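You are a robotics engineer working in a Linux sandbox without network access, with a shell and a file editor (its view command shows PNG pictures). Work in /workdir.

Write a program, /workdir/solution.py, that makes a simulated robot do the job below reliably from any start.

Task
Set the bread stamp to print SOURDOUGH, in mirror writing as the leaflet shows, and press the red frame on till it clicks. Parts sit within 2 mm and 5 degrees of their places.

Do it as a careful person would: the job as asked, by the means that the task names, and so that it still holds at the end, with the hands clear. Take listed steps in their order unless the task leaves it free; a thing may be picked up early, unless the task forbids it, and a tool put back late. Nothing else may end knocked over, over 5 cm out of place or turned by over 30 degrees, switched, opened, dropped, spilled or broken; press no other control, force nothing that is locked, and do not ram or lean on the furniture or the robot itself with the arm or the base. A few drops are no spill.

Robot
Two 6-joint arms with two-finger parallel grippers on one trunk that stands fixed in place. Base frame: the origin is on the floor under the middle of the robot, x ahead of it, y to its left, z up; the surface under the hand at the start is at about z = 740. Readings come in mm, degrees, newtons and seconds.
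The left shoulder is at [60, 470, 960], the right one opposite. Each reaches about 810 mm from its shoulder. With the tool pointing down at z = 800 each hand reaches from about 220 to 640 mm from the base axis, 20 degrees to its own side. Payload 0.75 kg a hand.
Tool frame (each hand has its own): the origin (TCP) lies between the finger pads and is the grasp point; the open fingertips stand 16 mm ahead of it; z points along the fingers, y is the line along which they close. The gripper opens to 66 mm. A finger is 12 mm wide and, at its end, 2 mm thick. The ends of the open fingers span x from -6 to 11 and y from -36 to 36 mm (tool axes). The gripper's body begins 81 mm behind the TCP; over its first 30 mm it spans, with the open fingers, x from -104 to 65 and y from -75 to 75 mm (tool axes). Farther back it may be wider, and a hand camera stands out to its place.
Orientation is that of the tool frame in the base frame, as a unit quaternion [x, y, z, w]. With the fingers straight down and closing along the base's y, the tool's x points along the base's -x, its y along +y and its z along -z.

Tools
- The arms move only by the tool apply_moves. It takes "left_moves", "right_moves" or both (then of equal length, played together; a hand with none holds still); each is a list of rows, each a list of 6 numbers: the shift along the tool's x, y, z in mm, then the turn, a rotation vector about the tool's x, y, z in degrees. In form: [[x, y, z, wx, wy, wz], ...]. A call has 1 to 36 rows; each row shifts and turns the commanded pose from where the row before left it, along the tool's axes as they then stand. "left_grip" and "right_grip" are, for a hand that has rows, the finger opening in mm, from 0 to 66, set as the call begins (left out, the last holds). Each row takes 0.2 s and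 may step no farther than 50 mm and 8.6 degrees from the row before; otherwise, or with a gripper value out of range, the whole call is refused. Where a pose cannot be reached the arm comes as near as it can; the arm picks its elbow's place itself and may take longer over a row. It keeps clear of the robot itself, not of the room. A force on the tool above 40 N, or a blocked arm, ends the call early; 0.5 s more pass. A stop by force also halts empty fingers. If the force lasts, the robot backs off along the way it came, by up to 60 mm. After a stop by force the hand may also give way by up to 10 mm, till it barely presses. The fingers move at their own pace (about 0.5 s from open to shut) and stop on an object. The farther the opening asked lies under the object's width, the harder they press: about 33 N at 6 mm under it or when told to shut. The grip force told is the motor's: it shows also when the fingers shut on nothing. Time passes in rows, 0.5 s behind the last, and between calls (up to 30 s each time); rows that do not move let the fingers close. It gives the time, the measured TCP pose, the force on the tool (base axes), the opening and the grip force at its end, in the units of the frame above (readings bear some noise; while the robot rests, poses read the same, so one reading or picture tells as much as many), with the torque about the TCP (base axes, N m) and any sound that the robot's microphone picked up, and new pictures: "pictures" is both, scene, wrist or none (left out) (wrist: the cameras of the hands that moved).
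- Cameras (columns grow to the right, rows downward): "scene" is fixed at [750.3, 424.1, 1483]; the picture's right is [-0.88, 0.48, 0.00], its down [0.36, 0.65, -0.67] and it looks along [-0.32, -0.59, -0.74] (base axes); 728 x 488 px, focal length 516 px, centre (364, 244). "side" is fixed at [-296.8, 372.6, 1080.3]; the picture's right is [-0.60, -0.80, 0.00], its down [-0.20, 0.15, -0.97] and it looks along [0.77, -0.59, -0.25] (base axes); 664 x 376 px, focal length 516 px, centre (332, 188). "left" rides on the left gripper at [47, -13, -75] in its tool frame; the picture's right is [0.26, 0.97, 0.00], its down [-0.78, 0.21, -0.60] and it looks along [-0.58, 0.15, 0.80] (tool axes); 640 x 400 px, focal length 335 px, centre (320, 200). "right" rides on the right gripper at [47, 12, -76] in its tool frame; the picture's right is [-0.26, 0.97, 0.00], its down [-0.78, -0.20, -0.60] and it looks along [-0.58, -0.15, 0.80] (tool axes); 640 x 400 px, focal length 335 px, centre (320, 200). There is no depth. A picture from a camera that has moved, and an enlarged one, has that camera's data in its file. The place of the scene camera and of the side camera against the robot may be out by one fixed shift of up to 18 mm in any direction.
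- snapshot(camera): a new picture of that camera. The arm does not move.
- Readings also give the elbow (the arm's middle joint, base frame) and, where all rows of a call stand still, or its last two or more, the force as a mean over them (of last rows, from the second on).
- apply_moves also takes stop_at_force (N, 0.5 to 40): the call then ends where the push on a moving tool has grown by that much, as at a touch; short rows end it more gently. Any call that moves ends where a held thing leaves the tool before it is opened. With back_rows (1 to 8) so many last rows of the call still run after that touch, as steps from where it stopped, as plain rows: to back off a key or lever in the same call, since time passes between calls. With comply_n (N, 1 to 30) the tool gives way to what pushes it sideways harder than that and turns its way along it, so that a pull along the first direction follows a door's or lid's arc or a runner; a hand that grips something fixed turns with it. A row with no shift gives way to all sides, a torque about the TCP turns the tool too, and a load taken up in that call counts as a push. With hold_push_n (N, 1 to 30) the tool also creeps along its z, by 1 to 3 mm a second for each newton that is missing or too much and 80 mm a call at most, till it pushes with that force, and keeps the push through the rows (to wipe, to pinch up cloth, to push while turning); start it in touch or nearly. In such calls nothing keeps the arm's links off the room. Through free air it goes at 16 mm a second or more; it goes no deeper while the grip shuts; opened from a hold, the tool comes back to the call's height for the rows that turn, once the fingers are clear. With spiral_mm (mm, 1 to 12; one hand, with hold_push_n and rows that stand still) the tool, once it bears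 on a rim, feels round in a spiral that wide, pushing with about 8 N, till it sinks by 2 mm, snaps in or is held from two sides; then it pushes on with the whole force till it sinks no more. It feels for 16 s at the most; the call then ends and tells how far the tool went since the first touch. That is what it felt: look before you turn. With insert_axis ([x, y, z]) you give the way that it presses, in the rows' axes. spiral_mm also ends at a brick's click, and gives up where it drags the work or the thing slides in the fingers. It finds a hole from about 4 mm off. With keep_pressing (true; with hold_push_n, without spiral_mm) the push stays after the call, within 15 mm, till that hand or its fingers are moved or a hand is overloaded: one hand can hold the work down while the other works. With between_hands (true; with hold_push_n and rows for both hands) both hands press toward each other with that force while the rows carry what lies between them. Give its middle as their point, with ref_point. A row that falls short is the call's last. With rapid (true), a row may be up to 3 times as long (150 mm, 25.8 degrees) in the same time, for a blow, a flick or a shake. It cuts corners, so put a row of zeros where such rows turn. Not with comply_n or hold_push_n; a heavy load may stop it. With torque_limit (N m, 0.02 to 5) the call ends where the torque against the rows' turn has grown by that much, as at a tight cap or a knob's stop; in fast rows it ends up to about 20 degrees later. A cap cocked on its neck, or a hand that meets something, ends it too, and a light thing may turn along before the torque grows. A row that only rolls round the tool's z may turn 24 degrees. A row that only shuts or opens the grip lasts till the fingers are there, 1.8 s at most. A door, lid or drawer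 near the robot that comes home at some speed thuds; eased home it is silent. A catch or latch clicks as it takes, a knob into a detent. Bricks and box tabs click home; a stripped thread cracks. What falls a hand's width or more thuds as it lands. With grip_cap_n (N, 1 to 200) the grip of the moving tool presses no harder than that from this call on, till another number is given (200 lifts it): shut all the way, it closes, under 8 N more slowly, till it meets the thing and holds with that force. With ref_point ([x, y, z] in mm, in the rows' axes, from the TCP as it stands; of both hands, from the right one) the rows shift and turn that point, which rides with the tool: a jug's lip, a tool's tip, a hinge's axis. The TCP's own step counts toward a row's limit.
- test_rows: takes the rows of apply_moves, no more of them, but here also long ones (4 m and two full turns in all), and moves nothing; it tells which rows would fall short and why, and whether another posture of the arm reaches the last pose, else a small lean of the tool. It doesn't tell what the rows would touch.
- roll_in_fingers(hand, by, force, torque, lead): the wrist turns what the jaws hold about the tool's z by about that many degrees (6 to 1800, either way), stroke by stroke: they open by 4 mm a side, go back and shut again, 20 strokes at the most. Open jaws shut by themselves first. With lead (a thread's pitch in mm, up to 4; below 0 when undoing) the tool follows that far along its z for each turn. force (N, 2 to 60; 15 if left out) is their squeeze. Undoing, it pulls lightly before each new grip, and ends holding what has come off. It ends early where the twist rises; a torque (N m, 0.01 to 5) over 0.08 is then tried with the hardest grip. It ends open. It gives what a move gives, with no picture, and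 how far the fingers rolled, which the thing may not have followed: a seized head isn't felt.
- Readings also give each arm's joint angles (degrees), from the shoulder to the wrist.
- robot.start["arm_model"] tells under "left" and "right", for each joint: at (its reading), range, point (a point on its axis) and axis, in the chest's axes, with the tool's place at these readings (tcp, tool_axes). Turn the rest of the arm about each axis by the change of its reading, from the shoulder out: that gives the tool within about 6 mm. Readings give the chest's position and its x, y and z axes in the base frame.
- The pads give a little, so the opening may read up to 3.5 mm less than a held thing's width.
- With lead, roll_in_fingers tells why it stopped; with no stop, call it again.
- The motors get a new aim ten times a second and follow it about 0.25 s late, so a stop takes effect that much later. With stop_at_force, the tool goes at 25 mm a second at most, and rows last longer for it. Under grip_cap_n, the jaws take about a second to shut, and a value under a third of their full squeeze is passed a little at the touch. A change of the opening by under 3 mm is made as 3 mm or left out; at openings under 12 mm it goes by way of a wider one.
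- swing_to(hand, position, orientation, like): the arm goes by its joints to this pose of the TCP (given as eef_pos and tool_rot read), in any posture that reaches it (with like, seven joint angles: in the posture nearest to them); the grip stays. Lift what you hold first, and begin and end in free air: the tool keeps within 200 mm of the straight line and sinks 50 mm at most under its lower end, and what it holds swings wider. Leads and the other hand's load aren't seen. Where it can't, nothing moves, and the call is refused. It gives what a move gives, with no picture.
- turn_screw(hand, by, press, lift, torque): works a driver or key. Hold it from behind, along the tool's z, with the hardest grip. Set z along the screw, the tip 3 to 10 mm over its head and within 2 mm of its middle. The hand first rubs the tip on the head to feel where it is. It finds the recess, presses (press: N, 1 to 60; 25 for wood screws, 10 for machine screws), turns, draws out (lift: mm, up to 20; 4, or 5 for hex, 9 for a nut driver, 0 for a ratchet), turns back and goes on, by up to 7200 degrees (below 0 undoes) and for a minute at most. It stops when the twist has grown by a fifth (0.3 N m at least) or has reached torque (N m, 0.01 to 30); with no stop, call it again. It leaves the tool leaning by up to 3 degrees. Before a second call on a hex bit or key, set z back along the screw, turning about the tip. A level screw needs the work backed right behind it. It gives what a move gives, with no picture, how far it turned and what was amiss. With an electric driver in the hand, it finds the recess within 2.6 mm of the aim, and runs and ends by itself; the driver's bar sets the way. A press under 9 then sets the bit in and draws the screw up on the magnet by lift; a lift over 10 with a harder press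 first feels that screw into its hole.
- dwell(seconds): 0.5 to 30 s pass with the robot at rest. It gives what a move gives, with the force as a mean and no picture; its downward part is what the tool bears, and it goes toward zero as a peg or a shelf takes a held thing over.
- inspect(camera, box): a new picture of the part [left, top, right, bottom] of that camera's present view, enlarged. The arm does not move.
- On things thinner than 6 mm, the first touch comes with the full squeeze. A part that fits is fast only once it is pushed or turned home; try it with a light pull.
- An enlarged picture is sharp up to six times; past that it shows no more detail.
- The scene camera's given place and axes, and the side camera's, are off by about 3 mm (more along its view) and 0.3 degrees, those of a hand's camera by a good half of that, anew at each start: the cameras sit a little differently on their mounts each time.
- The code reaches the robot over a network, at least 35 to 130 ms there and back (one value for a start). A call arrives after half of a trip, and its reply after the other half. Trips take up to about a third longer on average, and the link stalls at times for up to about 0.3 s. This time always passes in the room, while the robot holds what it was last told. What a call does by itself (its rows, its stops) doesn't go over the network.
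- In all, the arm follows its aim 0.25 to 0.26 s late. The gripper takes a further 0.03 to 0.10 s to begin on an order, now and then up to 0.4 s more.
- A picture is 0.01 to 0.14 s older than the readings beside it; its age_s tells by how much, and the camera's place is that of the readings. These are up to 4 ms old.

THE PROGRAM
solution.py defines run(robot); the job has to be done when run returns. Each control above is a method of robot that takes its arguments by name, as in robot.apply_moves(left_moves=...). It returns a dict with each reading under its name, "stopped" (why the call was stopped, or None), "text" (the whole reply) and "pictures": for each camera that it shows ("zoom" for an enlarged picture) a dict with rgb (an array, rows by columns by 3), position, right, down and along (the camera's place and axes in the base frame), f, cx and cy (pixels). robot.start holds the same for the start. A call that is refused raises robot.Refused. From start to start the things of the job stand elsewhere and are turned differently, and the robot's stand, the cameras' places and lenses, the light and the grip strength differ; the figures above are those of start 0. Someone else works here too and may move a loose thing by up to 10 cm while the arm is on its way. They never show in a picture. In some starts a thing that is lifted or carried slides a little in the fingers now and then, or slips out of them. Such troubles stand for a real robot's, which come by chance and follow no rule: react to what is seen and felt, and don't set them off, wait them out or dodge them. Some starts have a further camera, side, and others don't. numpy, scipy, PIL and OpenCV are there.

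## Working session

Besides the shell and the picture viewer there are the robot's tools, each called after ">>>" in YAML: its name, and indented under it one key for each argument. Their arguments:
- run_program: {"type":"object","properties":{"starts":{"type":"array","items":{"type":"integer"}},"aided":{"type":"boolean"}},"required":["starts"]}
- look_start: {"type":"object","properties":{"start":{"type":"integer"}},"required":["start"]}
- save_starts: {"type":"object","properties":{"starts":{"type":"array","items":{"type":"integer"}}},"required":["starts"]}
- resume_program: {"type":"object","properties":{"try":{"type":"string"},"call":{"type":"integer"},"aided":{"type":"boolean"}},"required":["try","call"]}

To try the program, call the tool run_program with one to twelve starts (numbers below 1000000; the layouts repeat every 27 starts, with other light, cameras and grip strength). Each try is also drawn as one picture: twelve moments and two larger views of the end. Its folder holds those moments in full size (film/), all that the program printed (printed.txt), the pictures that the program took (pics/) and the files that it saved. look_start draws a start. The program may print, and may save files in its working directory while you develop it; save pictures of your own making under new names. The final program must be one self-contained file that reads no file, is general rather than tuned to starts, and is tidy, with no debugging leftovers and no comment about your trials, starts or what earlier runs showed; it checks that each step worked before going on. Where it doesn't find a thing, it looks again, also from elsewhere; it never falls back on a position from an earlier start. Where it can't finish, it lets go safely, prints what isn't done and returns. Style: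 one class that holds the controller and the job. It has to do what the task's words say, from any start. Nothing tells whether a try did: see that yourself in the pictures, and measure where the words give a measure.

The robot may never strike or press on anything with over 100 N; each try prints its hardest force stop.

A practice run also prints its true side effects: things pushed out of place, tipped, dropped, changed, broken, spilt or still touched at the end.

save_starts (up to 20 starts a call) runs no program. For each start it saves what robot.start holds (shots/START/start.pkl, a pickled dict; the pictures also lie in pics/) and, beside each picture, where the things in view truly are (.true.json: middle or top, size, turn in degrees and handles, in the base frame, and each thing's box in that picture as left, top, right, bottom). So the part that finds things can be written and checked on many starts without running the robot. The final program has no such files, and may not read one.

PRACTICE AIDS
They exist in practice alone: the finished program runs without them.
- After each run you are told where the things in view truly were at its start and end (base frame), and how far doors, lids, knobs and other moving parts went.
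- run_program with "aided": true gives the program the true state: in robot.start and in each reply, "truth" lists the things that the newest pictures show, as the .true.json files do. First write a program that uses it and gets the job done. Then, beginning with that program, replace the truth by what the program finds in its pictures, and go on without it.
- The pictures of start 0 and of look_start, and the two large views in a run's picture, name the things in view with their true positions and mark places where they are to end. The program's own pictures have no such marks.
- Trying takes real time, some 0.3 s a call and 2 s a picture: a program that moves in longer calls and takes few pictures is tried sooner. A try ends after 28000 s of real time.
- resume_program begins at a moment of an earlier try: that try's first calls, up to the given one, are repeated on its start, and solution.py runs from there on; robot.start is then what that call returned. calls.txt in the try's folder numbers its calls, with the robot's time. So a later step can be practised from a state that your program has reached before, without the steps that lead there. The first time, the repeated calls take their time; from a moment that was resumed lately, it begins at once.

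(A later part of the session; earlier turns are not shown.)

```bash
cd /workdir; cat src/e_arm.py src/f_find.py src/g_plan.py
```

```text
# ---------------------------------------------------------------- the arm and its gripper

UPPER_ARM, FOREARM, HAND = 305.9, 300.0, 199.7
DOWN = turn(y=180)
# Joints: yaw, shoulder (from upright), elbow, forearm roll, wrist pitch, wrist spin.
JOINT_LOW = np.array([-120.0, -60.0, 14.0, -150.0, 15.0, -170.0])
JOINT_HIGH = np.array([120.0, 79.0, 150.0, 150.0, 122.0, 170.0])
JOINT_EASE = np.array([20.0, 12.0, 25.0, 50.0, 22.0, 15.0])      # a joint nearer to its end than this is strained

# Corners of a finger in the tool frame; y counts outward from its pad.
FINGER = np.array([(-5, 0, 17), (6, 0, 17), (-5, 2, 17), (6, 2, 17), (15.4, 0, -35), (19, 19, -37), (-20, 0, -62),
                   (-20, 19, -62)], float)
KNUCKLE = np.array([(15.4, 5, -35), (19, 19, -37), (24, 5, -43), (24, 26, -43), (24, 5, -58), (24, 26, -58),
                    (-17, 5, -46), (-17, 26, -58)], float)


def tool_pose(joints, shoulder):
    yaw, lift, bend, roll, pitch, spin = joints
    return (shift(*shoulder) @ turn(z=yaw) @ turn(y=lift) @ shift(z=UPPER_ARM) @ turn(y=bend) @ shift(z=FOREARM)
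            @ turn(z=roll) @ turn(y=pitch) @ turn(z=spin) @ shift(z=HAND))


def lag(angles, ways):
    """How far the joints come to rest from their aims, by weight and by friction against their ways."""
    load = np.sin(np.radians(angles[1]))
    sag = np.array([0.0, 0.33 + 1.2 * load, 0.55, 0.0, 0.0, 0.0])
    return sag - ways * np.array([0.22, 0.36 + 0.58 * load, 0.4, 0.2, 0.1, 0.3])


def joint_angles(poses, shoulder):
    """Joint angles for one tool pose or many; out of reach, the elbow comes out straight."""
    x, y, z = np.moveaxis(poses[..., :3, 3] - HAND * poses[..., :3, 2] - shoulder, -1, 0)
    yaw, out = np.arctan2(y, x), np.hypot(x, y)
    bend = np.arccos(np.clip((out ** 2 + z ** 2 - UPPER_ARM ** 2 - FOREARM ** 2) / (2 * UPPER_ARM * FOREARM), -1, 1))
    lift = np.arctan2(out, z) - np.arctan2(FOREARM * np.sin(bend), UPPER_ARM + FOREARM * np.cos(bend))
    level, slope = np.sin(lift + bend), np.cos(lift + bend)
    forearm = np.stack([np.cos(yaw) * slope, np.sin(yaw) * slope, -level, -np.sin(yaw), np.cos(yaw), 0 * yaw,
                        np.cos(yaw) * level, np.sin(yaw) * level, slope], -1)
    wrist = forearm.reshape(*yaw.shape, 3, 3) @ poses[..., :3, :3]
    roll = np.arctan2(wrist[..., 1, 2], wrist[..., 0, 2])
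    spin = np.arctan2(wrist[..., 2, 1], -wrist[..., 2, 0])
    return np.degrees(np.stack([yaw, lift, bend, roll, np.arccos(np.clip(wrist[..., 2, 2], -1, 1)), spin], -1))


def nudged(angles, goal, shoulder):
    """Joint angles that take the fingertips to the place and heading of a nearby pose while the two
    stickiest joints, yaw and elbow, stay as they are. The tool leans a little for it."""
    def miss(trial):
        pose = tool_pose(trial, shoulder)
        return np.r_[carry(pose, 22 * UP) - carry(goal, 22 * UP), twist(pose @ inv(goal))[5]]

    ways = np.eye(6)[[1, 3, 4, 5]]
    for _ in range(2):
        slopes = np.array([miss(angles + 0.1 * way) - miss(angles) for way in ways]).T / 0.1
        angles = angles - np.linalg.lstsq(slopes, miss(angles), rcond=1e-3)[0] @ ways
    return angles


def between(start, end, step=45.0, angle=8.0):
    """Poses along the straight way from start to end, without start."""
    way = end[:3, 3] - start[:3, 3]
    spin = twist(inv(start) @ end)[3:]
    count = max(1, int(np.ceil(max(norm(way) / step, norm(spin) / angle))))
    return [shift(*way * part) @ start @ turn(*spin * part) for part in np.arange(1, count + 1) / count]


def finger_corners(corners, width):
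    return [(corners + (0, width / 2, 0)) * (1, side, 1) for side in (-1, 1)]


def finger_shapes(width):
    return finger_corners(FINGER, width) + finger_corners(KNUCKLE, width)


def solids(pose, shapes, margin):
    """Convex solids, given by their corners in a pose's frame, as things that block the view."""
    return [(planes(carry(pose, corners)), margin) for corners in shapes]


HANDS = ("left", "right")
TRAVEL_Z = TABLE_Z + 110
SETTLING_ROWS = 2


def strain(poses, shoulder):
    """How awkward poses are for an arm; endless where it cannot take them."""
    angles = joint_angles(poses, shoulder)
    room = np.minimum(angles - JOINT_LOW, JOINT_HIGH - angles)
    return np.where((room > 0).all(-1), (np.clip(1 - room / JOINT_EASE, 0, 1) ** 2).sum(-1), np.inf)

# ---------------------------------------------------------------- finding things in pictures

CELL = 4.0
MAP_LOW = np.array([240.0, -700.0])
MAP_SHAPE = (140, 270)


def table_grid(height, step=CELL):
    """Points over the whole table map, at a height above the table; rows run along x."""
    cells = np.indices(np.multiply(MAP_SHAPE, CELL / step).astype(int)).transpose(1, 2, 0)
    return np.dstack([MAP_LOW + (cells + 0.5) * step, np.full(cells.shape[:2], TABLE_Z + height)])


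def map_values(table_map, points):
    cells = np.clip(((points[..., :2] - MAP_LOW) / CELL).astype(int), 0, np.subtract(MAP_SHAPE, 1))
    return table_map[cells[..., 0], cells[..., 1]]


def clear_mask(view, shapes, border=5):
    """Where a picture is not covered by these solids."""
    mask = np.ones(view["rgb"].shape[:2], np.uint8)
    for corners in shapes:
        cv2.fillConvexPoly(mask, cv2.convexHull(project(view, corners)[0].astype(np.int32)), 0)
    return ndimage.minimum_filter(mask, 2 * border + 1)


def shows(view, points, steepest=62.0, border=2):
    """Which points a picture shows, from no flatter than this angle off the upright."""
    pixels, depth = project(view, points)
    sight = view["position"] - points
    inside = in_picture(view, pixels, border) & (sight[..., 2] > np.cos(np.radians(steepest)) * norm(sight))
    columns, rows = np.where(inside[..., None], pixels, 0).astype(int).T
    return inside & (view["clear"][rows, columns].T > 0)


def sampled(view, points, blur=0.0):
    image = view["rgb"].astype(np.float32)
    return colours_at(cv2.GaussianBlur(image, (0, 0), blur) if blur else image, project(view, points)[0])


def tints(view, height):
    """Map of how much redder and how much more saturated than the table a picture is, and where it can tell."""
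    points = table_grid(height)
    shown = shows(view, points)
    red, green, blue = np.log(sampled(view, points, 1.0) + 4).transpose(2, 0, 1)
    redness, saturation = red - green - 0.57 * (green - blue), red - blue
    middle = shown & (np.abs(points[..., 0] - 450) < 190) & (np.abs(points[..., 1] + 150) < 450)
    if middle.sum() < 200:
        return redness, saturation, shown & False
    wood = middle & (saturation > np.percentile(saturation[middle], 25)) & (green > np.percentile(green[middle], 20))
    return redness - np.median(redness[wood]), saturation - np.median(saturation[wood]), shown


def bare_table(view):
    """Map of where a picture shows bare table (1), something else (-1) or nothing (0)."""
    redness, saturation, shown = tints(view, 0.0)
    return shown * np.where((np.abs(redness) < 0.07) & (np.abs(saturation) < 0.2), 1, -1)


def slab_guesses(views, name):
    """Rough poses of the block or the frame, from where the pictures show its colour."""
    (half_x, half_y, height), window = (BLOCK, (0, 0)) if name == "block" else (FRAME, WINDOW)
    votes, count = np.zeros(MAP_SHAPE, np.float32), np.zeros(MAP_SHAPE, np.float32)
    for view in views:
        redness, _, shown = tints(view, height - 2)
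        share = np.clip((redness - 0.04) / 0.08, 0, 1) * (redness < 0.55) if name == "block" else redness > 0.55
        votes += shown * (2.0 * share - 0.7)
        count += shown
    votes /= np.maximum(count, 1)
    x, y = (np.indices((71, 71)) - 35) * CELL
    best = np.full(MAP_SHAPE, -np.inf)
    angles = np.zeros(MAP_SHAPE)
    for angle in np.arange(-180, 0, 4.0):
        along, across = np.abs(np.tensordot(turn(z=-angle)[:2, :2], [x, y], 1))
        outer = np.clip(0.5 - np.maximum(along - half_x, across - half_y) / CELL, 0, 1)
        solid = outer * np.clip(0.5 + np.maximum(along - window[0], across - window[1]) / CELL, 0, 1)
        around = (np.maximum(along - half_x, across - half_y) < 10) - solid
        score = cv2.filter2D(votes, -1, np.float32((solid - 0.5 * around) / solid.sum()),
                             borderType=cv2.BORDER_CONSTANT)
        angles[score > best] = angle
        best = np.maximum(best, score)
    peaks = np.argwhere((best == ndimage.maximum_filter(best, 15)) & (best > 0.45))
    peaks = sorted(map(tuple, peaks), key=lambda cell: -best[cell])[:3]
    return [shift(*table_grid(height * (name == "block"))[cell]) @ turn(z=angles[cell]) for cell in peaks]


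GLYPH_STEP = 0.75
GLYPH_HALF = 16


def glyph_patterns():
    """Every glyph at every ten degrees, as zero-mean patterns with the masks of their faces."""
    x, y = (np.indices((2 * GLYPH_HALF + 1,) * 2).reshape(2, -1) - GLYPH_HALF) * GLYPH_STEP
    labels, patterns, masks = [], [], []
    for letter, (field, _, _) in OUTLINES.items():
        for angle in range(0, 180 if letter in SYMMETRIC else 360, 10):
            u, v = turn(z=-angle)[:2, :2] @ [x, y]
            mask = (np.abs(u) < BODY[0] - 0.3) & (np.abs(v) < BODY[1] - 0.3)
            distance = ndimage.map_coordinates(field, (np.array([v, u]) + 10) * len(field) / 20, order=1)
            pattern = np.clip(distance - 0.2, -0.9, 0.9)
            pattern = mask * (pattern - pattern[mask].mean())
            labels.append((letter, angle))
            patterns.append(pattern / norm(pattern))
            masks.append(mask)
    return labels, np.array(patterns, np.float32), np.array(masks, np.float32)


GLYPH_LABELS, GLYPH_PATTERNS, GLYPH_MASKS = glyph_patterns()


def glyph_matches(view, pose, span, letters=GLYPHS):
    """How well each glyph matches near a letter's pose: (likeness, letter, pose), the best first."""
    count = int(span / GLYPH_STEP)
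    x, y = (np.indices((2 * (count + GLYPH_HALF) + 1,) * 2) - count - GLYPH_HALF) * GLYPH_STEP
    points = carry(pose, np.dstack([x, y, np.full(x.shape, GLYPH_TOP - 1.3)]))
    pixels_per_step = GLYPH_STEP * view["f"] / project(view, pose[:3, 3])[1]
    grey = np.sqrt(sampled(view, points, 0.4 * pixels_per_step).mean(2))
    windows = np.lib.stride_tricks.sliding_window_view(grey - grey.mean(), (2 * GLYPH_HALF + 1,) * 2)
    windows = windows.reshape(-1, GLYPH_PATTERNS.shape[1])
    chosen = [k for k, (letter, _) in enumerate(GLYPH_LABELS) if letter in letters]
    masks = GLYPH_MASKS[chosen]
    spread = windows ** 2 @ masks.T - (windows @ masks.T) ** 2 / masks.sum(1)
    likeness = windows @ GLYPH_PATTERNS[chosen].T / np.sqrt(np.maximum(spread, 0) + 0.05 * masks.sum(1))
    best = {}
    for k in np.argsort(likeness.max(0)):
        letter, angle = GLYPH_LABELS[chosen[k]]
        place = (np.array(divmod(likeness[:, k].argmax(), 2 * count + 1)) - count) * GLYPH_STEP
        best[letter] = likeness[:, k].max(), letter, pose @ shift(*place) @ turn(z=angle)
    return sorted(best.values(), key=lambda match: -match[0])


def dark_spots(view):
    """Places on the table where a picture shows small dark marks at the height of the glyphs."""
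    points = table_grid(GLYPH_TOP - 1.3, 1.0)
    grey = sampled(view, points).mean(2) + 5
    shown = shows(view, points[2::4, 2::4])
    darkness = 1 - grey / cv2.morphologyEx(grey, cv2.MORPH_CLOSE, np.ones((11, 11), np.uint8))
    darkness = cv2.GaussianBlur(darkness, (0, 0), 4.5)[2::4, 2::4]
    peaks = (darkness == ndimage.maximum_filter(darkness, 5)) & (darkness > 0.1)
    return table_grid(0.0)[peaks & ndimage.binary_erosion(shown)]


def fit_letter(view, letter, pose, reaches=(2.5, 1.0, 0.5), doubt=(8, 4)):
    return fit_part([view], lambda eye: letter_edges(letter, eye), pose, (0, 0, 22), doubt, reaches)[:2]


def read_letter(view, pose, span, letters=GLYPHS):
    """The letter that stands near a pose, as (letter, pose), or None."""
    matches = glyph_matches(view, pose, span, letters)
    fits = []
    for likeness, letter, guess in matches[:3]:
        if likeness > max(0.5, matches[0][0] - 0.12):
            fitted, score = fit_letter(view, letter, guess, (3, 1.5, 1.0, 0.5), (10, 5))
            fits.append((score + likeness, score, letter, fitted))
    _, score, letter, fitted = max(fits, key=lambda fit: fit[0], default=(0, 0, None, None))
    return (letter, fitted) if score > 0.55 else None

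# ---------------------------------------------------------------- grasps and room for the hand

PAD = 11.0                          # the middle of the pads' hold, along the tool's z
HOVER = 55.0
RELAY_COST = 0.7
MOST_STEPS, MOST_SETBACKS = 60, 12
PLATFORM_X, PLATFORM_Z = 190.0, 836.0       # the robot's own deck


def grasp_pose(lowest, spin, tilt, along=0.0):
    """A tool pose in a part's frame, with the fingertips' lowest corner at a given height."""
    height = lowest + 6 * np.cos(np.radians(tilt)) + 5.5 * abs(np.sin(np.radians(tilt)))
    return shift(along, 0, height) @ turn(z=spin) @ DOWN @ turn(y=tilt) @ shift(z=-PAD)


def grasp_set(lowest, spins, tilts, places=(0.0,), worst=30.0):
    """Grasps with how unwelcome each is: leaning, askew or off the middle."""
    choices = list(itertools.product(spins, tilts, places))
    costs = [0.5 * (tilt / worst) ** 2 + (wrap(spin, 90) / 25) ** 2 + (place / 90) ** 2 for spin, tilt, place in choices]
    return np.array([grasp_pose(lowest, *choice) for choice in choices]), np.array(costs)


ASKEW = [quarter + off for quarter in range(0, 360, 90) for off in (-24, -12, 0, 12, 24)]
# For each kind of part: the grasps that it can be fitted with, and those that will do to move it.
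GRASPS = {
    "letter": (grasp_set(11.5, (0, 180), range(-30, 31, 5)), grasp_set(11.5, ASKEW, range(-49, 50, 7))),
    "frame": (grasp_set(2.5, (0, 180), range(-25, 1, 5), range(-15, 16, 15)),
              grasp_set(2.5, (0, 180), range(-42, 43, 7), range(-90, 91, 18))),
}
PRESSES = grasp_set(FRAME[2] + 1, (0, 180), range(-25, 11, 5))
BOXES = {
    "letter": [FOOT_BOX, box((-BODY[0], BODY[0]), (-BODY[1], BODY[1]), (0, GLYPH_TOP))],
    "block": [box((-BLOCK[0], BLOCK[0]), (-BLOCK[1], BLOCK[1]), (-BLOCK[2], 0)),
              box((-PIN[0] - 3, PIN[0] + 3), (-3, 3), (0, PIN[2]))],
    "frame": [box((-FRAME[0], FRAME[0]), (-FRAME[1], FRAME[1]), (0, FRAME[2]))],
}
SHAPES = {                          # what a carried part hides
    "letter": BOXES["letter"],
    "frame": [box(*bar, (0, FRAME[2])) * (side, side, 1) for side in (-1, 1)
              for bar in [((-FRAME[0], FRAME[0]), (WINDOW[1], FRAME[1])), ((WINDOW[0], FRAME[0]), (-FRAME[1], FRAME[1]))]],
}


def kind_of(part):
    return "letter" if part["name"] in GLYPHS else part["name"]


def shell(corners, step):
    """Points along all the lines between some corners."""
    lines = [np.linspace(a, b, int(norm(b - a) / step) + 2) for a, b in itertools.combinations(corners, 2)]
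    return np.unique((np.vstack(lines) * 2 / step).round(), axis=0) * step / 2


GRIPPER_BODY = np.vstack([shell(box((-104, 65), (-75, 75), (-81, -81)), 16), shell(box((-104, 65), (-75, 75), (-170, -170)), 40),
                          shell(box((30, 65), (-32, 32), (-68, -68)), 16)])
FINGER_SHELL = np.vstack([shell(FINGER, 4), KNUCKLE])


def distance_to(points, parts):
    """How far each point is from the nearest of some parts."""
    nearest = np.full(points.shape[:-1], 200.0)
    for part in parts:
        local = carry(inv(part["pose"]), points)
        for corners in BOXES[kind_of(part)]:
            beyond = np.maximum(corners.min(0) - local, local - corners.max(0))
            nearest = np.minimum(nearest, norm(np.maximum(beyond, 0)) + np.minimum(beyond.max(-1), 0))
    return nearest


def span_of(part, grasp):
    """How wide a part is between the fingers."""
    return FRAME[1] - WINDOW[1] if abs(grasp[1, 3]) > WINDOW[1] else np.ptp(BOXES[kind_of(part)][-1] @ grasp[:3, 1])


def opening_for(part, grasp):
    return span_of(part, grasp) + 13


def keep_out_heights(views, parts):
    """Heights over the table map that the hand must stay above, for all but the job's own parts.
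    Whatever is not bare table is taken to rise steeply from its edge, as the leaflet does."""
    seen = np.array([bare_table(view) for view in views])
    points = table_grid(5.0)
    bare = (seen > 0).any(0)
    unknown = ~bare & (distance_to(points, parts) > 24) & (points[..., 0] > 262)
    unknown &= (seen < 0).any(0) | (points[..., 0] > 640)
    unknown = ndimage.binary_opening(unknown, np.ones((4, 4)))
    heights = np.where(ndimage.binary_dilation(unknown), 22 + 2.2 * CELL * ndimage.distance_transform_edt(unknown), 0)
    wall = ((seen < 0).any(0) & ~bare).sum(0) > 2 * bare.sum(0) + 5
    heights[:, :max(np.flatnonzero(wall[:40]), default=15) + 1] = 1000
    return TABLE_Z + heights


def same_letter(one, other):
    """Whether two sightings from different places are of the same letter."""
    apart = norm(one["pose"][:2, 3] - other["pose"][:2, 3])
    turned = abs(wrap(heading(one["pose"]) - heading(other["pose"]), 180 if one["name"] in SYMMETRIC else 360))
    return apart < 8 or (one["name"] == other["name"] and apart < 45 and turned < 14)
```

```bash
cd /workdir; sed -n 1,345p src/h_class.py
```

```text
# ---------------------------------------------------------------- the controller and the job

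class StampSetter:
    """A step that does not work raises RuntimeError; the job then goes on from what can be seen."""

    def __init__(self, robot):
        self.robot = robot
        self.clicked = False
        self.note(robot.start)
        chest = shift(*self.state["chest position"])
        self.shoulder = {hand: carry(chest, robot.start["arm_model"][hand]["point"][1]) for hand in HANDS}
        self.aim = {hand: self.reading[hand] for hand in HANDS}
        self.busy = set(HANDS)          # hands that are over the work
        # What the pictures have shown of each hand's true lean and height against its readings.
        self.tip = {hand: np.eye(4) for hand in HANDS}
        self.rise = {hand: 0.0 for hand in HANDS}
        self.camera = {hand: moved_view(inv(self.reading[hand]), robot.start["pictures"][hand]) for hand in HANDS}
        self.letters = []               # the loose ones
        self.block = self.frame = None
        self.block_moved = False
        self.seated = ""                # the letters in the block
        self.framed = False             # whether the frame lies round them
        self.load = None                # the part in a hand
        self.last_seen = None           # where a part went missing
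        self.keep_out = np.full(MAP_SHAPE, TABLE_Z)
        self.overviews = []
        self.outlooks = [outlook for hand in HANDS for outlook in self.outlooks_of(hand)]

    # ------------------------------------------------------------ where the hands are

    def note(self, reply):
        self.state = reply
        self.clicked |= re.search("heard:.*(snap|click)", reply.get("text", "")) is not None
        self.reading = {hand: shift(*reply[hand + "_eef_pos"]) for hand in HANDS}
        for hand, pose in self.reading.items():
            pose[:3, :3] = Rotation.from_quat(reply[hand + "_tool_rot"]).as_matrix()

    def correction(self, hand, at):
        return shift(*at[:3, 3] + UP * self.rise[hand]) @ self.tip[hand] @ shift(*-at[:3, 3])

    def pose(self, hand):
        return self.correction(hand, self.reading[hand]) @ self.reading[hand]

    def width(self, hand):
        return self.state[hand + "_width"]

    def holds(self, hand):
        return self.load is not None and self.load["hand"] == hand

    def joints_for(self, hand, pose):
        """The joint angles at which the tool truly has this pose."""
        read = inv(self.tip[hand]) @ pose
        read[:3, 3] = pose[:3, 3] - UP * self.rise[hand]
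        return joint_angles(read, self.shoulder[hand])

    def levelling(self, hand, seen, height, trust=1.0):
        """The turn about the TCP and the rise that bring a part level, at this height above the table."""
        tcp = self.pose(hand)[:3, 3]
        axis = np.cross(seen[:3, 2], UP)
        upright = turn(*axis / max(norm(axis), 1e-9) * lean(seen) * trust)
        return upright, (TABLE_Z + height - tcp[2] - carry(upright, seen[:3, 3] - tcp)[2]) * trust

    def is_level(self, hand, seen, height):
        """Whether a part lies level at this height, as far as a hand's own error lets it tell."""
        return lean(seen) < 12 and abs(self.levelling(hand, seen, height)[1]) < 14

    def level(self, hand, seen, height, trust=1.0):
        """Learn a hand's error from a part that truly lies level at this height above the table.
        Gives the change that this makes to all that the hand sees from here."""
        tcp = self.pose(hand)[:3, 3]
        upright, rise = self.levelling(hand, seen, height, trust)
        self.tip[hand] = upright @ self.tip[hand]
        self.rise[hand] += rise
        return shift(*tcp + UP * rise) @ upright @ shift(*-tcp)

    # ------------------------------------------------------------ moving

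    def play(self, hand, aims, grip=None, **options):
        """Send the motors' aim through these poses."""
        poses = [self.aim[hand]]
        for aim in aims:
            poses += between(poses[-1], aim)
        poses += poses[-1:] * SETTLING_ROWS
        rows = [twist(inv(before) @ after).tolist() for before, after in zip(poses, poses[1:])]
        if grip is not None:
            options[hand + "_grip"] = float(grip)
        for first in range(0, len(rows), 36):
            self.note(self.robot.apply_moves(**{hand + "_moves": rows[first:first + 36]}, **options))
            self.aim[hand] = poses[min(first + 36, len(rows))]
            if self.state["stopped"]:
                self.aim[hand] = self.reading[hand]
                raise RuntimeError(f"the {hand} arm was stopped: {self.state['stopped']}")

    def anchor(self, hand):
        """Give the motors an aim that is known exactly; rows only ever change it, and their errors add up."""
        angles = joint_angles(self.reading[hand], self.shoulder[hand])
        aim = tool_pose(angles - lag(angles, 0), self.shoulder[hand])
        try:
            self.note(self.robot.swing_to(
                hand=hand, position=aim[:3, 3].tolist(), orientation=Rotation.from_matrix(aim[:3, :3]).as_quat().tolist(),
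                like=list(self.state[hand + "_joint angles"])))
        except self.robot.Refused:
            return
        self.aim[hand] = aim

    def follow(self, hand, path, grip=None, **options):
        """Lead the joints along a path of angles, aiming ahead by what friction and weight hold back."""
        before, aims = joint_angles(self.reading[hand], self.shoulder[hand]), []
        for angles in path:
            aims.append(tool_pose(angles - lag(angles, np.clip((angles - before) / 0.1, -1, 1)), self.shoulder[hand]))
            before = angles
        self.play(hand, aims, grip, **options)

    def move(self, hand, *goals, step=40.0, **options):
        """Take the tool through the goals in straight lines."""
        poses = [self.pose(hand)]
        for goal in goals:
            poses += between(poses[-1], goal, step, 7.0)
        self.follow(hand, [self.joints_for(hand, pose) for pose in poses[1:]], **options)

    def nudge(self, hand, *goals, step=4.0, **options):
        """A short and exact move, mostly up or down."""
        poses, path = [self.pose(hand)], [joint_angles(self.reading[hand], self.shoulder[hand])]
        for goal in goals:
            poses += between(poses[-1], goal, step, 7.0)
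        for pose in poses[1:]:
            path.append(nudged(path[-1], tool_pose(self.joints_for(hand, pose), self.shoulder[hand]), self.shoulder[hand]))
        self.follow(hand, path[1:], **options)

    def wiggle(self, hand, radius):
        """Rub the load round in a shrinking circle with the wrist, keeping the push on it."""
        centre, aims = joint_angles(self.aim[hand], self.shoulder[hand]), []
        pitch = np.radians(centre[4])
        for k, size in enumerate(np.linspace(np.degrees(radius / HAND), 0, 15)):
            roll, nod = size * np.sin(k) / np.sin(pitch), size * np.cos(k)
            aims.append(tool_pose(centre + (0, 0, 0, roll, nod, -roll * np.cos(pitch)), self.shoulder[hand]))
        self.play(hand, aims)

    def headroom(self, hand, tool):
        """How far the hand and its load pass over the work and the things round it."""
        points = [GRIPPER_BODY, np.array([[0, 0, 17]])]
        if self.holds(hand):
            points.append(carry(self.load["grip"], BOXES[kind_of(self.load)][0]))
        points = carry(tool, np.vstack(points))
        return (points[:, 2] - np.maximum(map_values(self.keep_out, points), TABLE_Z + STAMP_HEIGHT)).min()

    def travel(self, hand, goal, grip=None):
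        """Rise clear of the work, swing over by the joints and come down at the goal."""
        for other in self.busy - {hand}:
            self.park(other)
        self.busy.add(hand)
        self.anchor(hand)
        start = self.pose(hand)
        ends = [shift(z=max(0.0, TRAVEL_Z - pose[2, 3])) @ pose for pose in (start, goal)]
        first, last = (self.joints_for(hand, pose) for pose in ends)
        path = [self.joints_for(hand, pose) for pose in between(start, ends[0], 35.0)]
        parts = np.linspace(0, 1, 121)
        poses = [tool_pose(first + (last - first) * part, self.shoulder[hand]) for part in parts]
        heights = np.linspace(poses[0][2, 3], poses[-1][2, 3], len(parts))
        poses = [shift(z=height - pose[2, 3]) @ pose for pose, height in zip(poses, heights)]
        lifts = ndimage.maximum_filter1d([np.clip(20 - self.headroom(hand, pose), 0, 80) for pose in poses], 15)
        poses = [shift(z=lift) @ pose for pose, lift in zip(poses, lifts)]
        latest = poses[0]
        for pose, following in zip(poses[1:], poses[2:]):
            gap = twist(inv(latest) @ following)
            if norm(gap[:3]) > 40 or norm(gap[3:]) > 7.5:
                path.append(joint_angles(pose, self.shoulder[hand]))
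                latest = pose
        path.append(last)
        path += [self.joints_for(hand, pose) for pose in between(ends[1], goal, 25.0)]
        self.follow(hand, path, grip)

    def park(self, hand):
        """Take a hand away to its own side."""
        others, self.busy = self.busy - {hand}, set()
        self.travel(hand, shift(*self.shoulder[hand] + (260, -0.1 * self.shoulder[hand][1], 60)) @ DOWN)
        self.busy = others

    def set_grip(self, hand, opening, **options):
        self.play(hand, [self.aim[hand]], opening, **options)

    # ------------------------------------------------------------ looking

    def view(self, hand, points=None):
        """A picture from a hand's camera, enlarged round the given points."""
        if points is None:
            picture = self.robot.snapshot(camera=hand)["pictures"][hand]
        else:
            camera = moved_view(self.pose(hand), self.camera[hand])
            area = zoom_box(camera, project(camera, points)[0])
            picture = self.robot.inspect(camera=hand, box=area)["pictures"]["zoom"]
        view = moved_view(self.correction(hand, self.reading[hand]), picture)
        view["fingers"] = solids(self.pose(hand), finger_shapes(self.width(hand)), 1.5)
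        view["clear"] = clear_mask(view, [carry(self.pose(hand), corners) for corners in self.in_view(hand)])
        return view

    def in_view(self, hand):
        """The fingers and what they hold, as solids in the tool frame."""
        held = SHAPES[kind_of(self.load)] if self.holds(hand) else []
        return finger_shapes(self.width(hand)) + [carry(self.load["grip"], corners) for corners in held]

    def vantage(self, hand, above, points):
        """The pose near a given one from which a hand sees most of some points."""
        camera = {**self.camera[hand], "clear": clear_mask(self.camera[hand], self.in_view(hand), 12)}
        offsets = np.array(list(itertools.product(range(-100, 101, 20), range(-100, 101, 20), (0, 30, 60))))
        poses = np.array([shift(*offset) @ above for offset in offsets])
        costs = strain(poses, self.shoulder[hand]) / 4 + norm(offsets) / 300
        costs -= [shows(moved_view(pose, camera), points, 55, 15).mean() for pose in poses]
        return next((pose for pose in poses[np.argsort(costs)] if self.headroom(hand, pose) > 15), above)

    def outlooks_of(self, hand):
        """High poses from which a hand looks down on the table, each with the map of what it sees."""
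        camera = dict(self.camera[hand])
        camera["clear"] = clear_mask(camera, finger_shapes(66), 20)
        points = table_grid(GLYPH_TOP, 4 * CELL)
        for x, y, angle in itertools.product(range(300, 561, 65), range(-480, 321, 80), range(0, 360, 30)):
            pose = shift(x, y, TABLE_Z + 240) @ turn(z=angle) @ DOWN @ turn(y=22)
            if strain(pose, self.shoulder[hand]) < 0.2:
                yield hand, pose, shows(moved_view(pose, camera), points, 45, 25)

    def search(self, satisfied, near=None, most=14):
        """Look over the table, first where it has not been seen, till what is sought has turned up."""
        points = table_grid(0.0, 4 * CELL)
        interest = np.where((points[..., 0] < 670) & (np.abs(points[..., 1] + 160) < 390), 1.0, 0.2)
        if near is not None:
            interest *= 0.002 + np.exp(-(norm(points[..., :2] - near[:2]) / 130) ** 4)
        whole, self.overviews = interest.sum(), []
        for _ in range(most):
            def worth(outlook):
                hand, pose, sees = outlook
                swing = np.abs(self.joints_for(hand, pose) - self.joints_for(hand, self.pose(hand))).max()
                return interest[sees].sum() / (1 + swing / 500 + 0.3 * (hand not in self.busy))

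            outlook = max((each for each in self.outlooks if not self.load or self.holds(each[0])), key=worth)
            self.travel(outlook[0], outlook[1], None if self.load else 66)
            self.scan(outlook[0])
            interest[outlook[2]] *= 0.05
            if satisfied(1 - interest.sum() / whole):
                return True
        return False

    def scan(self, hand):
        """Take in the letters that a hand sees from where it is."""
        view = self.view(hand)
        bare = ndimage.uniform_filter((bare_table(view) >= 0).astype(float), 17)
        guesses = [glyph_matches(view, shift(*spot), 8)[0] for spot in dark_spots(view) if map_values(bare, spot) > 0.4]
        change, fresh = np.eye(4), []
        for likeness, _, guess in sorted(guesses, key=lambda match: -match[0]):
            guess = change @ guess
            if likeness < 0.68:
                break
            found = read_letter(self.view(hand, carry(guess, GLYPH_BOX * 2)), guess, 4)
            if found and self.is_level(hand, found[1], 0.0):
                step = self.level(hand, found[1], 0.0, 1 / (len(fresh) + 1))
                change = step @ change
                fresh = [{"name": name, "pose": step @ pose}
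                         for name, pose in [(each["name"], each["pose"]) for each in fresh] + [found]]
        for letter in fresh:
            self.letters = [other for other in self.letters if not same_letter(letter, other)]
        self.letters += [{"name": letter["name"], "pose": flat(letter["pose"])} for letter in fresh]
        self.overviews.append(moved_view(change, view))

    def block_model(self, eye):
        return stamp_edges(eye, self.seated)

    def slab_guesses(self, name, views):
        """Rough poses of the block or the frame; the block keeps the way round that it had."""
        known = self.block["pose"] if name == "block" and self.block else None
        return [guess if known is None else facing(guess, known) for guess in slab_guesses(views, name)]

    def find_slab(self, name):
        """The block or the frame in the pictures of the latest search, or None."""
        edges = self.block_model if name == "block" else frame_edges
        outline = shell(BOXES[name][0] * (1, 1, 0), 10)
        for guess in self.slab_guesses(name, self.overviews):
            view = max(self.overviews, key=lambda each: shows(each, carry(guess, outline)).sum())
            guess = min(self.slab_guesses(name, [view]), key=lambda pose: norm(pose[:3, 3] - guess[:3, 3]), default=guess)
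            pose, score, _ = fit_part([view], edges, guess, doubt=(10, 3), reaches=(9, 3, 1.5))
            if score > 0.45:
                return {"name": name, "pose": flat(pose, BLOCK[2] * (name == "block"))}
        return None

    def find_again(self, name, near):
        """Search for the block or the frame round where it was."""
        if not self.search(lambda covered: covered > 0.6 and self.find_slab(name), near):
            raise RuntimeError(f"the {name} cannot be found")
        return self.find_slab(name)

    def survey(self):
        def satisfied(covered):
            names = "".join(letter["name"] for letter in self.letters)
            if covered < 0.85:
                return False
            self.block = self.block or self.find_slab("block")
            self.frame = self.frame or self.find_slab("frame")
            return self.block and self.frame and all(names.count(name) >= WORD.count(name) for name in WORD)

        self.search(satisfied)
        self.keep_out = keep_out_heights(self.overviews, self.parts())
        if self.block is None:
            raise RuntimeError("the block cannot be found")

    # ------------------------------------------------------------ planning

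    def parts(self, *but):
        """All known parts that are not in a hand, without the given ones."""
        seated = [{"name": name, "pose": self.block["pose"] @ pocket_pose(index)} for index, name in enumerate(self.seated)]
        return [part for part in self.letters + seated + [self.block, self.frame]
                if part and not any(part is other for other in but)]

    def crowding(self, tool, opening, parts, fingertips=True):
        """How tight a place is for the hand; endless where it would touch something."""
        fingers = np.vstack(finger_corners(FINGER_SHELL[fingertips | (FINGER_SHELL[:, 2] < -15)], opening))
        fingers, body = carry(tool, fingers), carry(tool, GRIPPER_BODY)
        floors = [map_values(self.keep_out, points) for points in (fingers, body)]
        floors[1] = np.where(body[:, 0] < PLATFORM_X, PLATFORM_Z, floors[1])
        room = min(distance_to(fingers, parts).min(), np.where(floors[0] > TABLE_Z, fingers[:, 2] - floors[0], 99).min(),
                   0.4 * distance_to(body, parts).min(), 0.4 * (body[:, 2] - floors[1]).min())
        return 2 * max(0.0, 1 - room / 10) ** 2 if room > 1.5 else np.inf

    def reach_costs(self, hand, poses, grasps):
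        """The strain of taking parts at these poses with these grasps, from above."""
        tools = np.asarray(poses)[:, None] @ grasps
        return np.maximum(strain(tools, self.shoulder[hand]), strain(shift(z=HOVER) @ tools, self.shoulder[hand]))

    def plan(self, part, grasps, places, place_costs, fitting):
        """The best hand, grasp and place to take a part to, as (cost, hand, grasp, place)."""
        grasps, grasp_costs = grasps
        others = self.parts(part)
        takings = [(cost, hand, grasp) for hand in HANDS
                   for cost, grasp in zip(self.reach_costs(hand, [part["pose"]], grasps)[0] + grasp_costs, grasps)]
        best = np.inf, None, None, None
        for cost, hand, grasp in sorted(takings, key=lambda taking: taking[0]):
            if cost + min(place_costs, default=np.inf) >= best[0]:
                break
            opening = opening_for(part, grasp)
            costs = cost + self.reach_costs(hand, places, grasp[None])[:, 0] + place_costs
            if costs.min() < best[0]:
                costs += self.crowding(part["pose"] @ grasp, opening, others)
            for k in np.argsort(costs)[:12]:
                if costs[k] < best[0]:
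                    costs[k] += self.crowding(places[k] @ grasp, opening, others, not fitting)
                if costs[k] < best[0]:
                    best = costs[k], hand, grasp, places[k]
```

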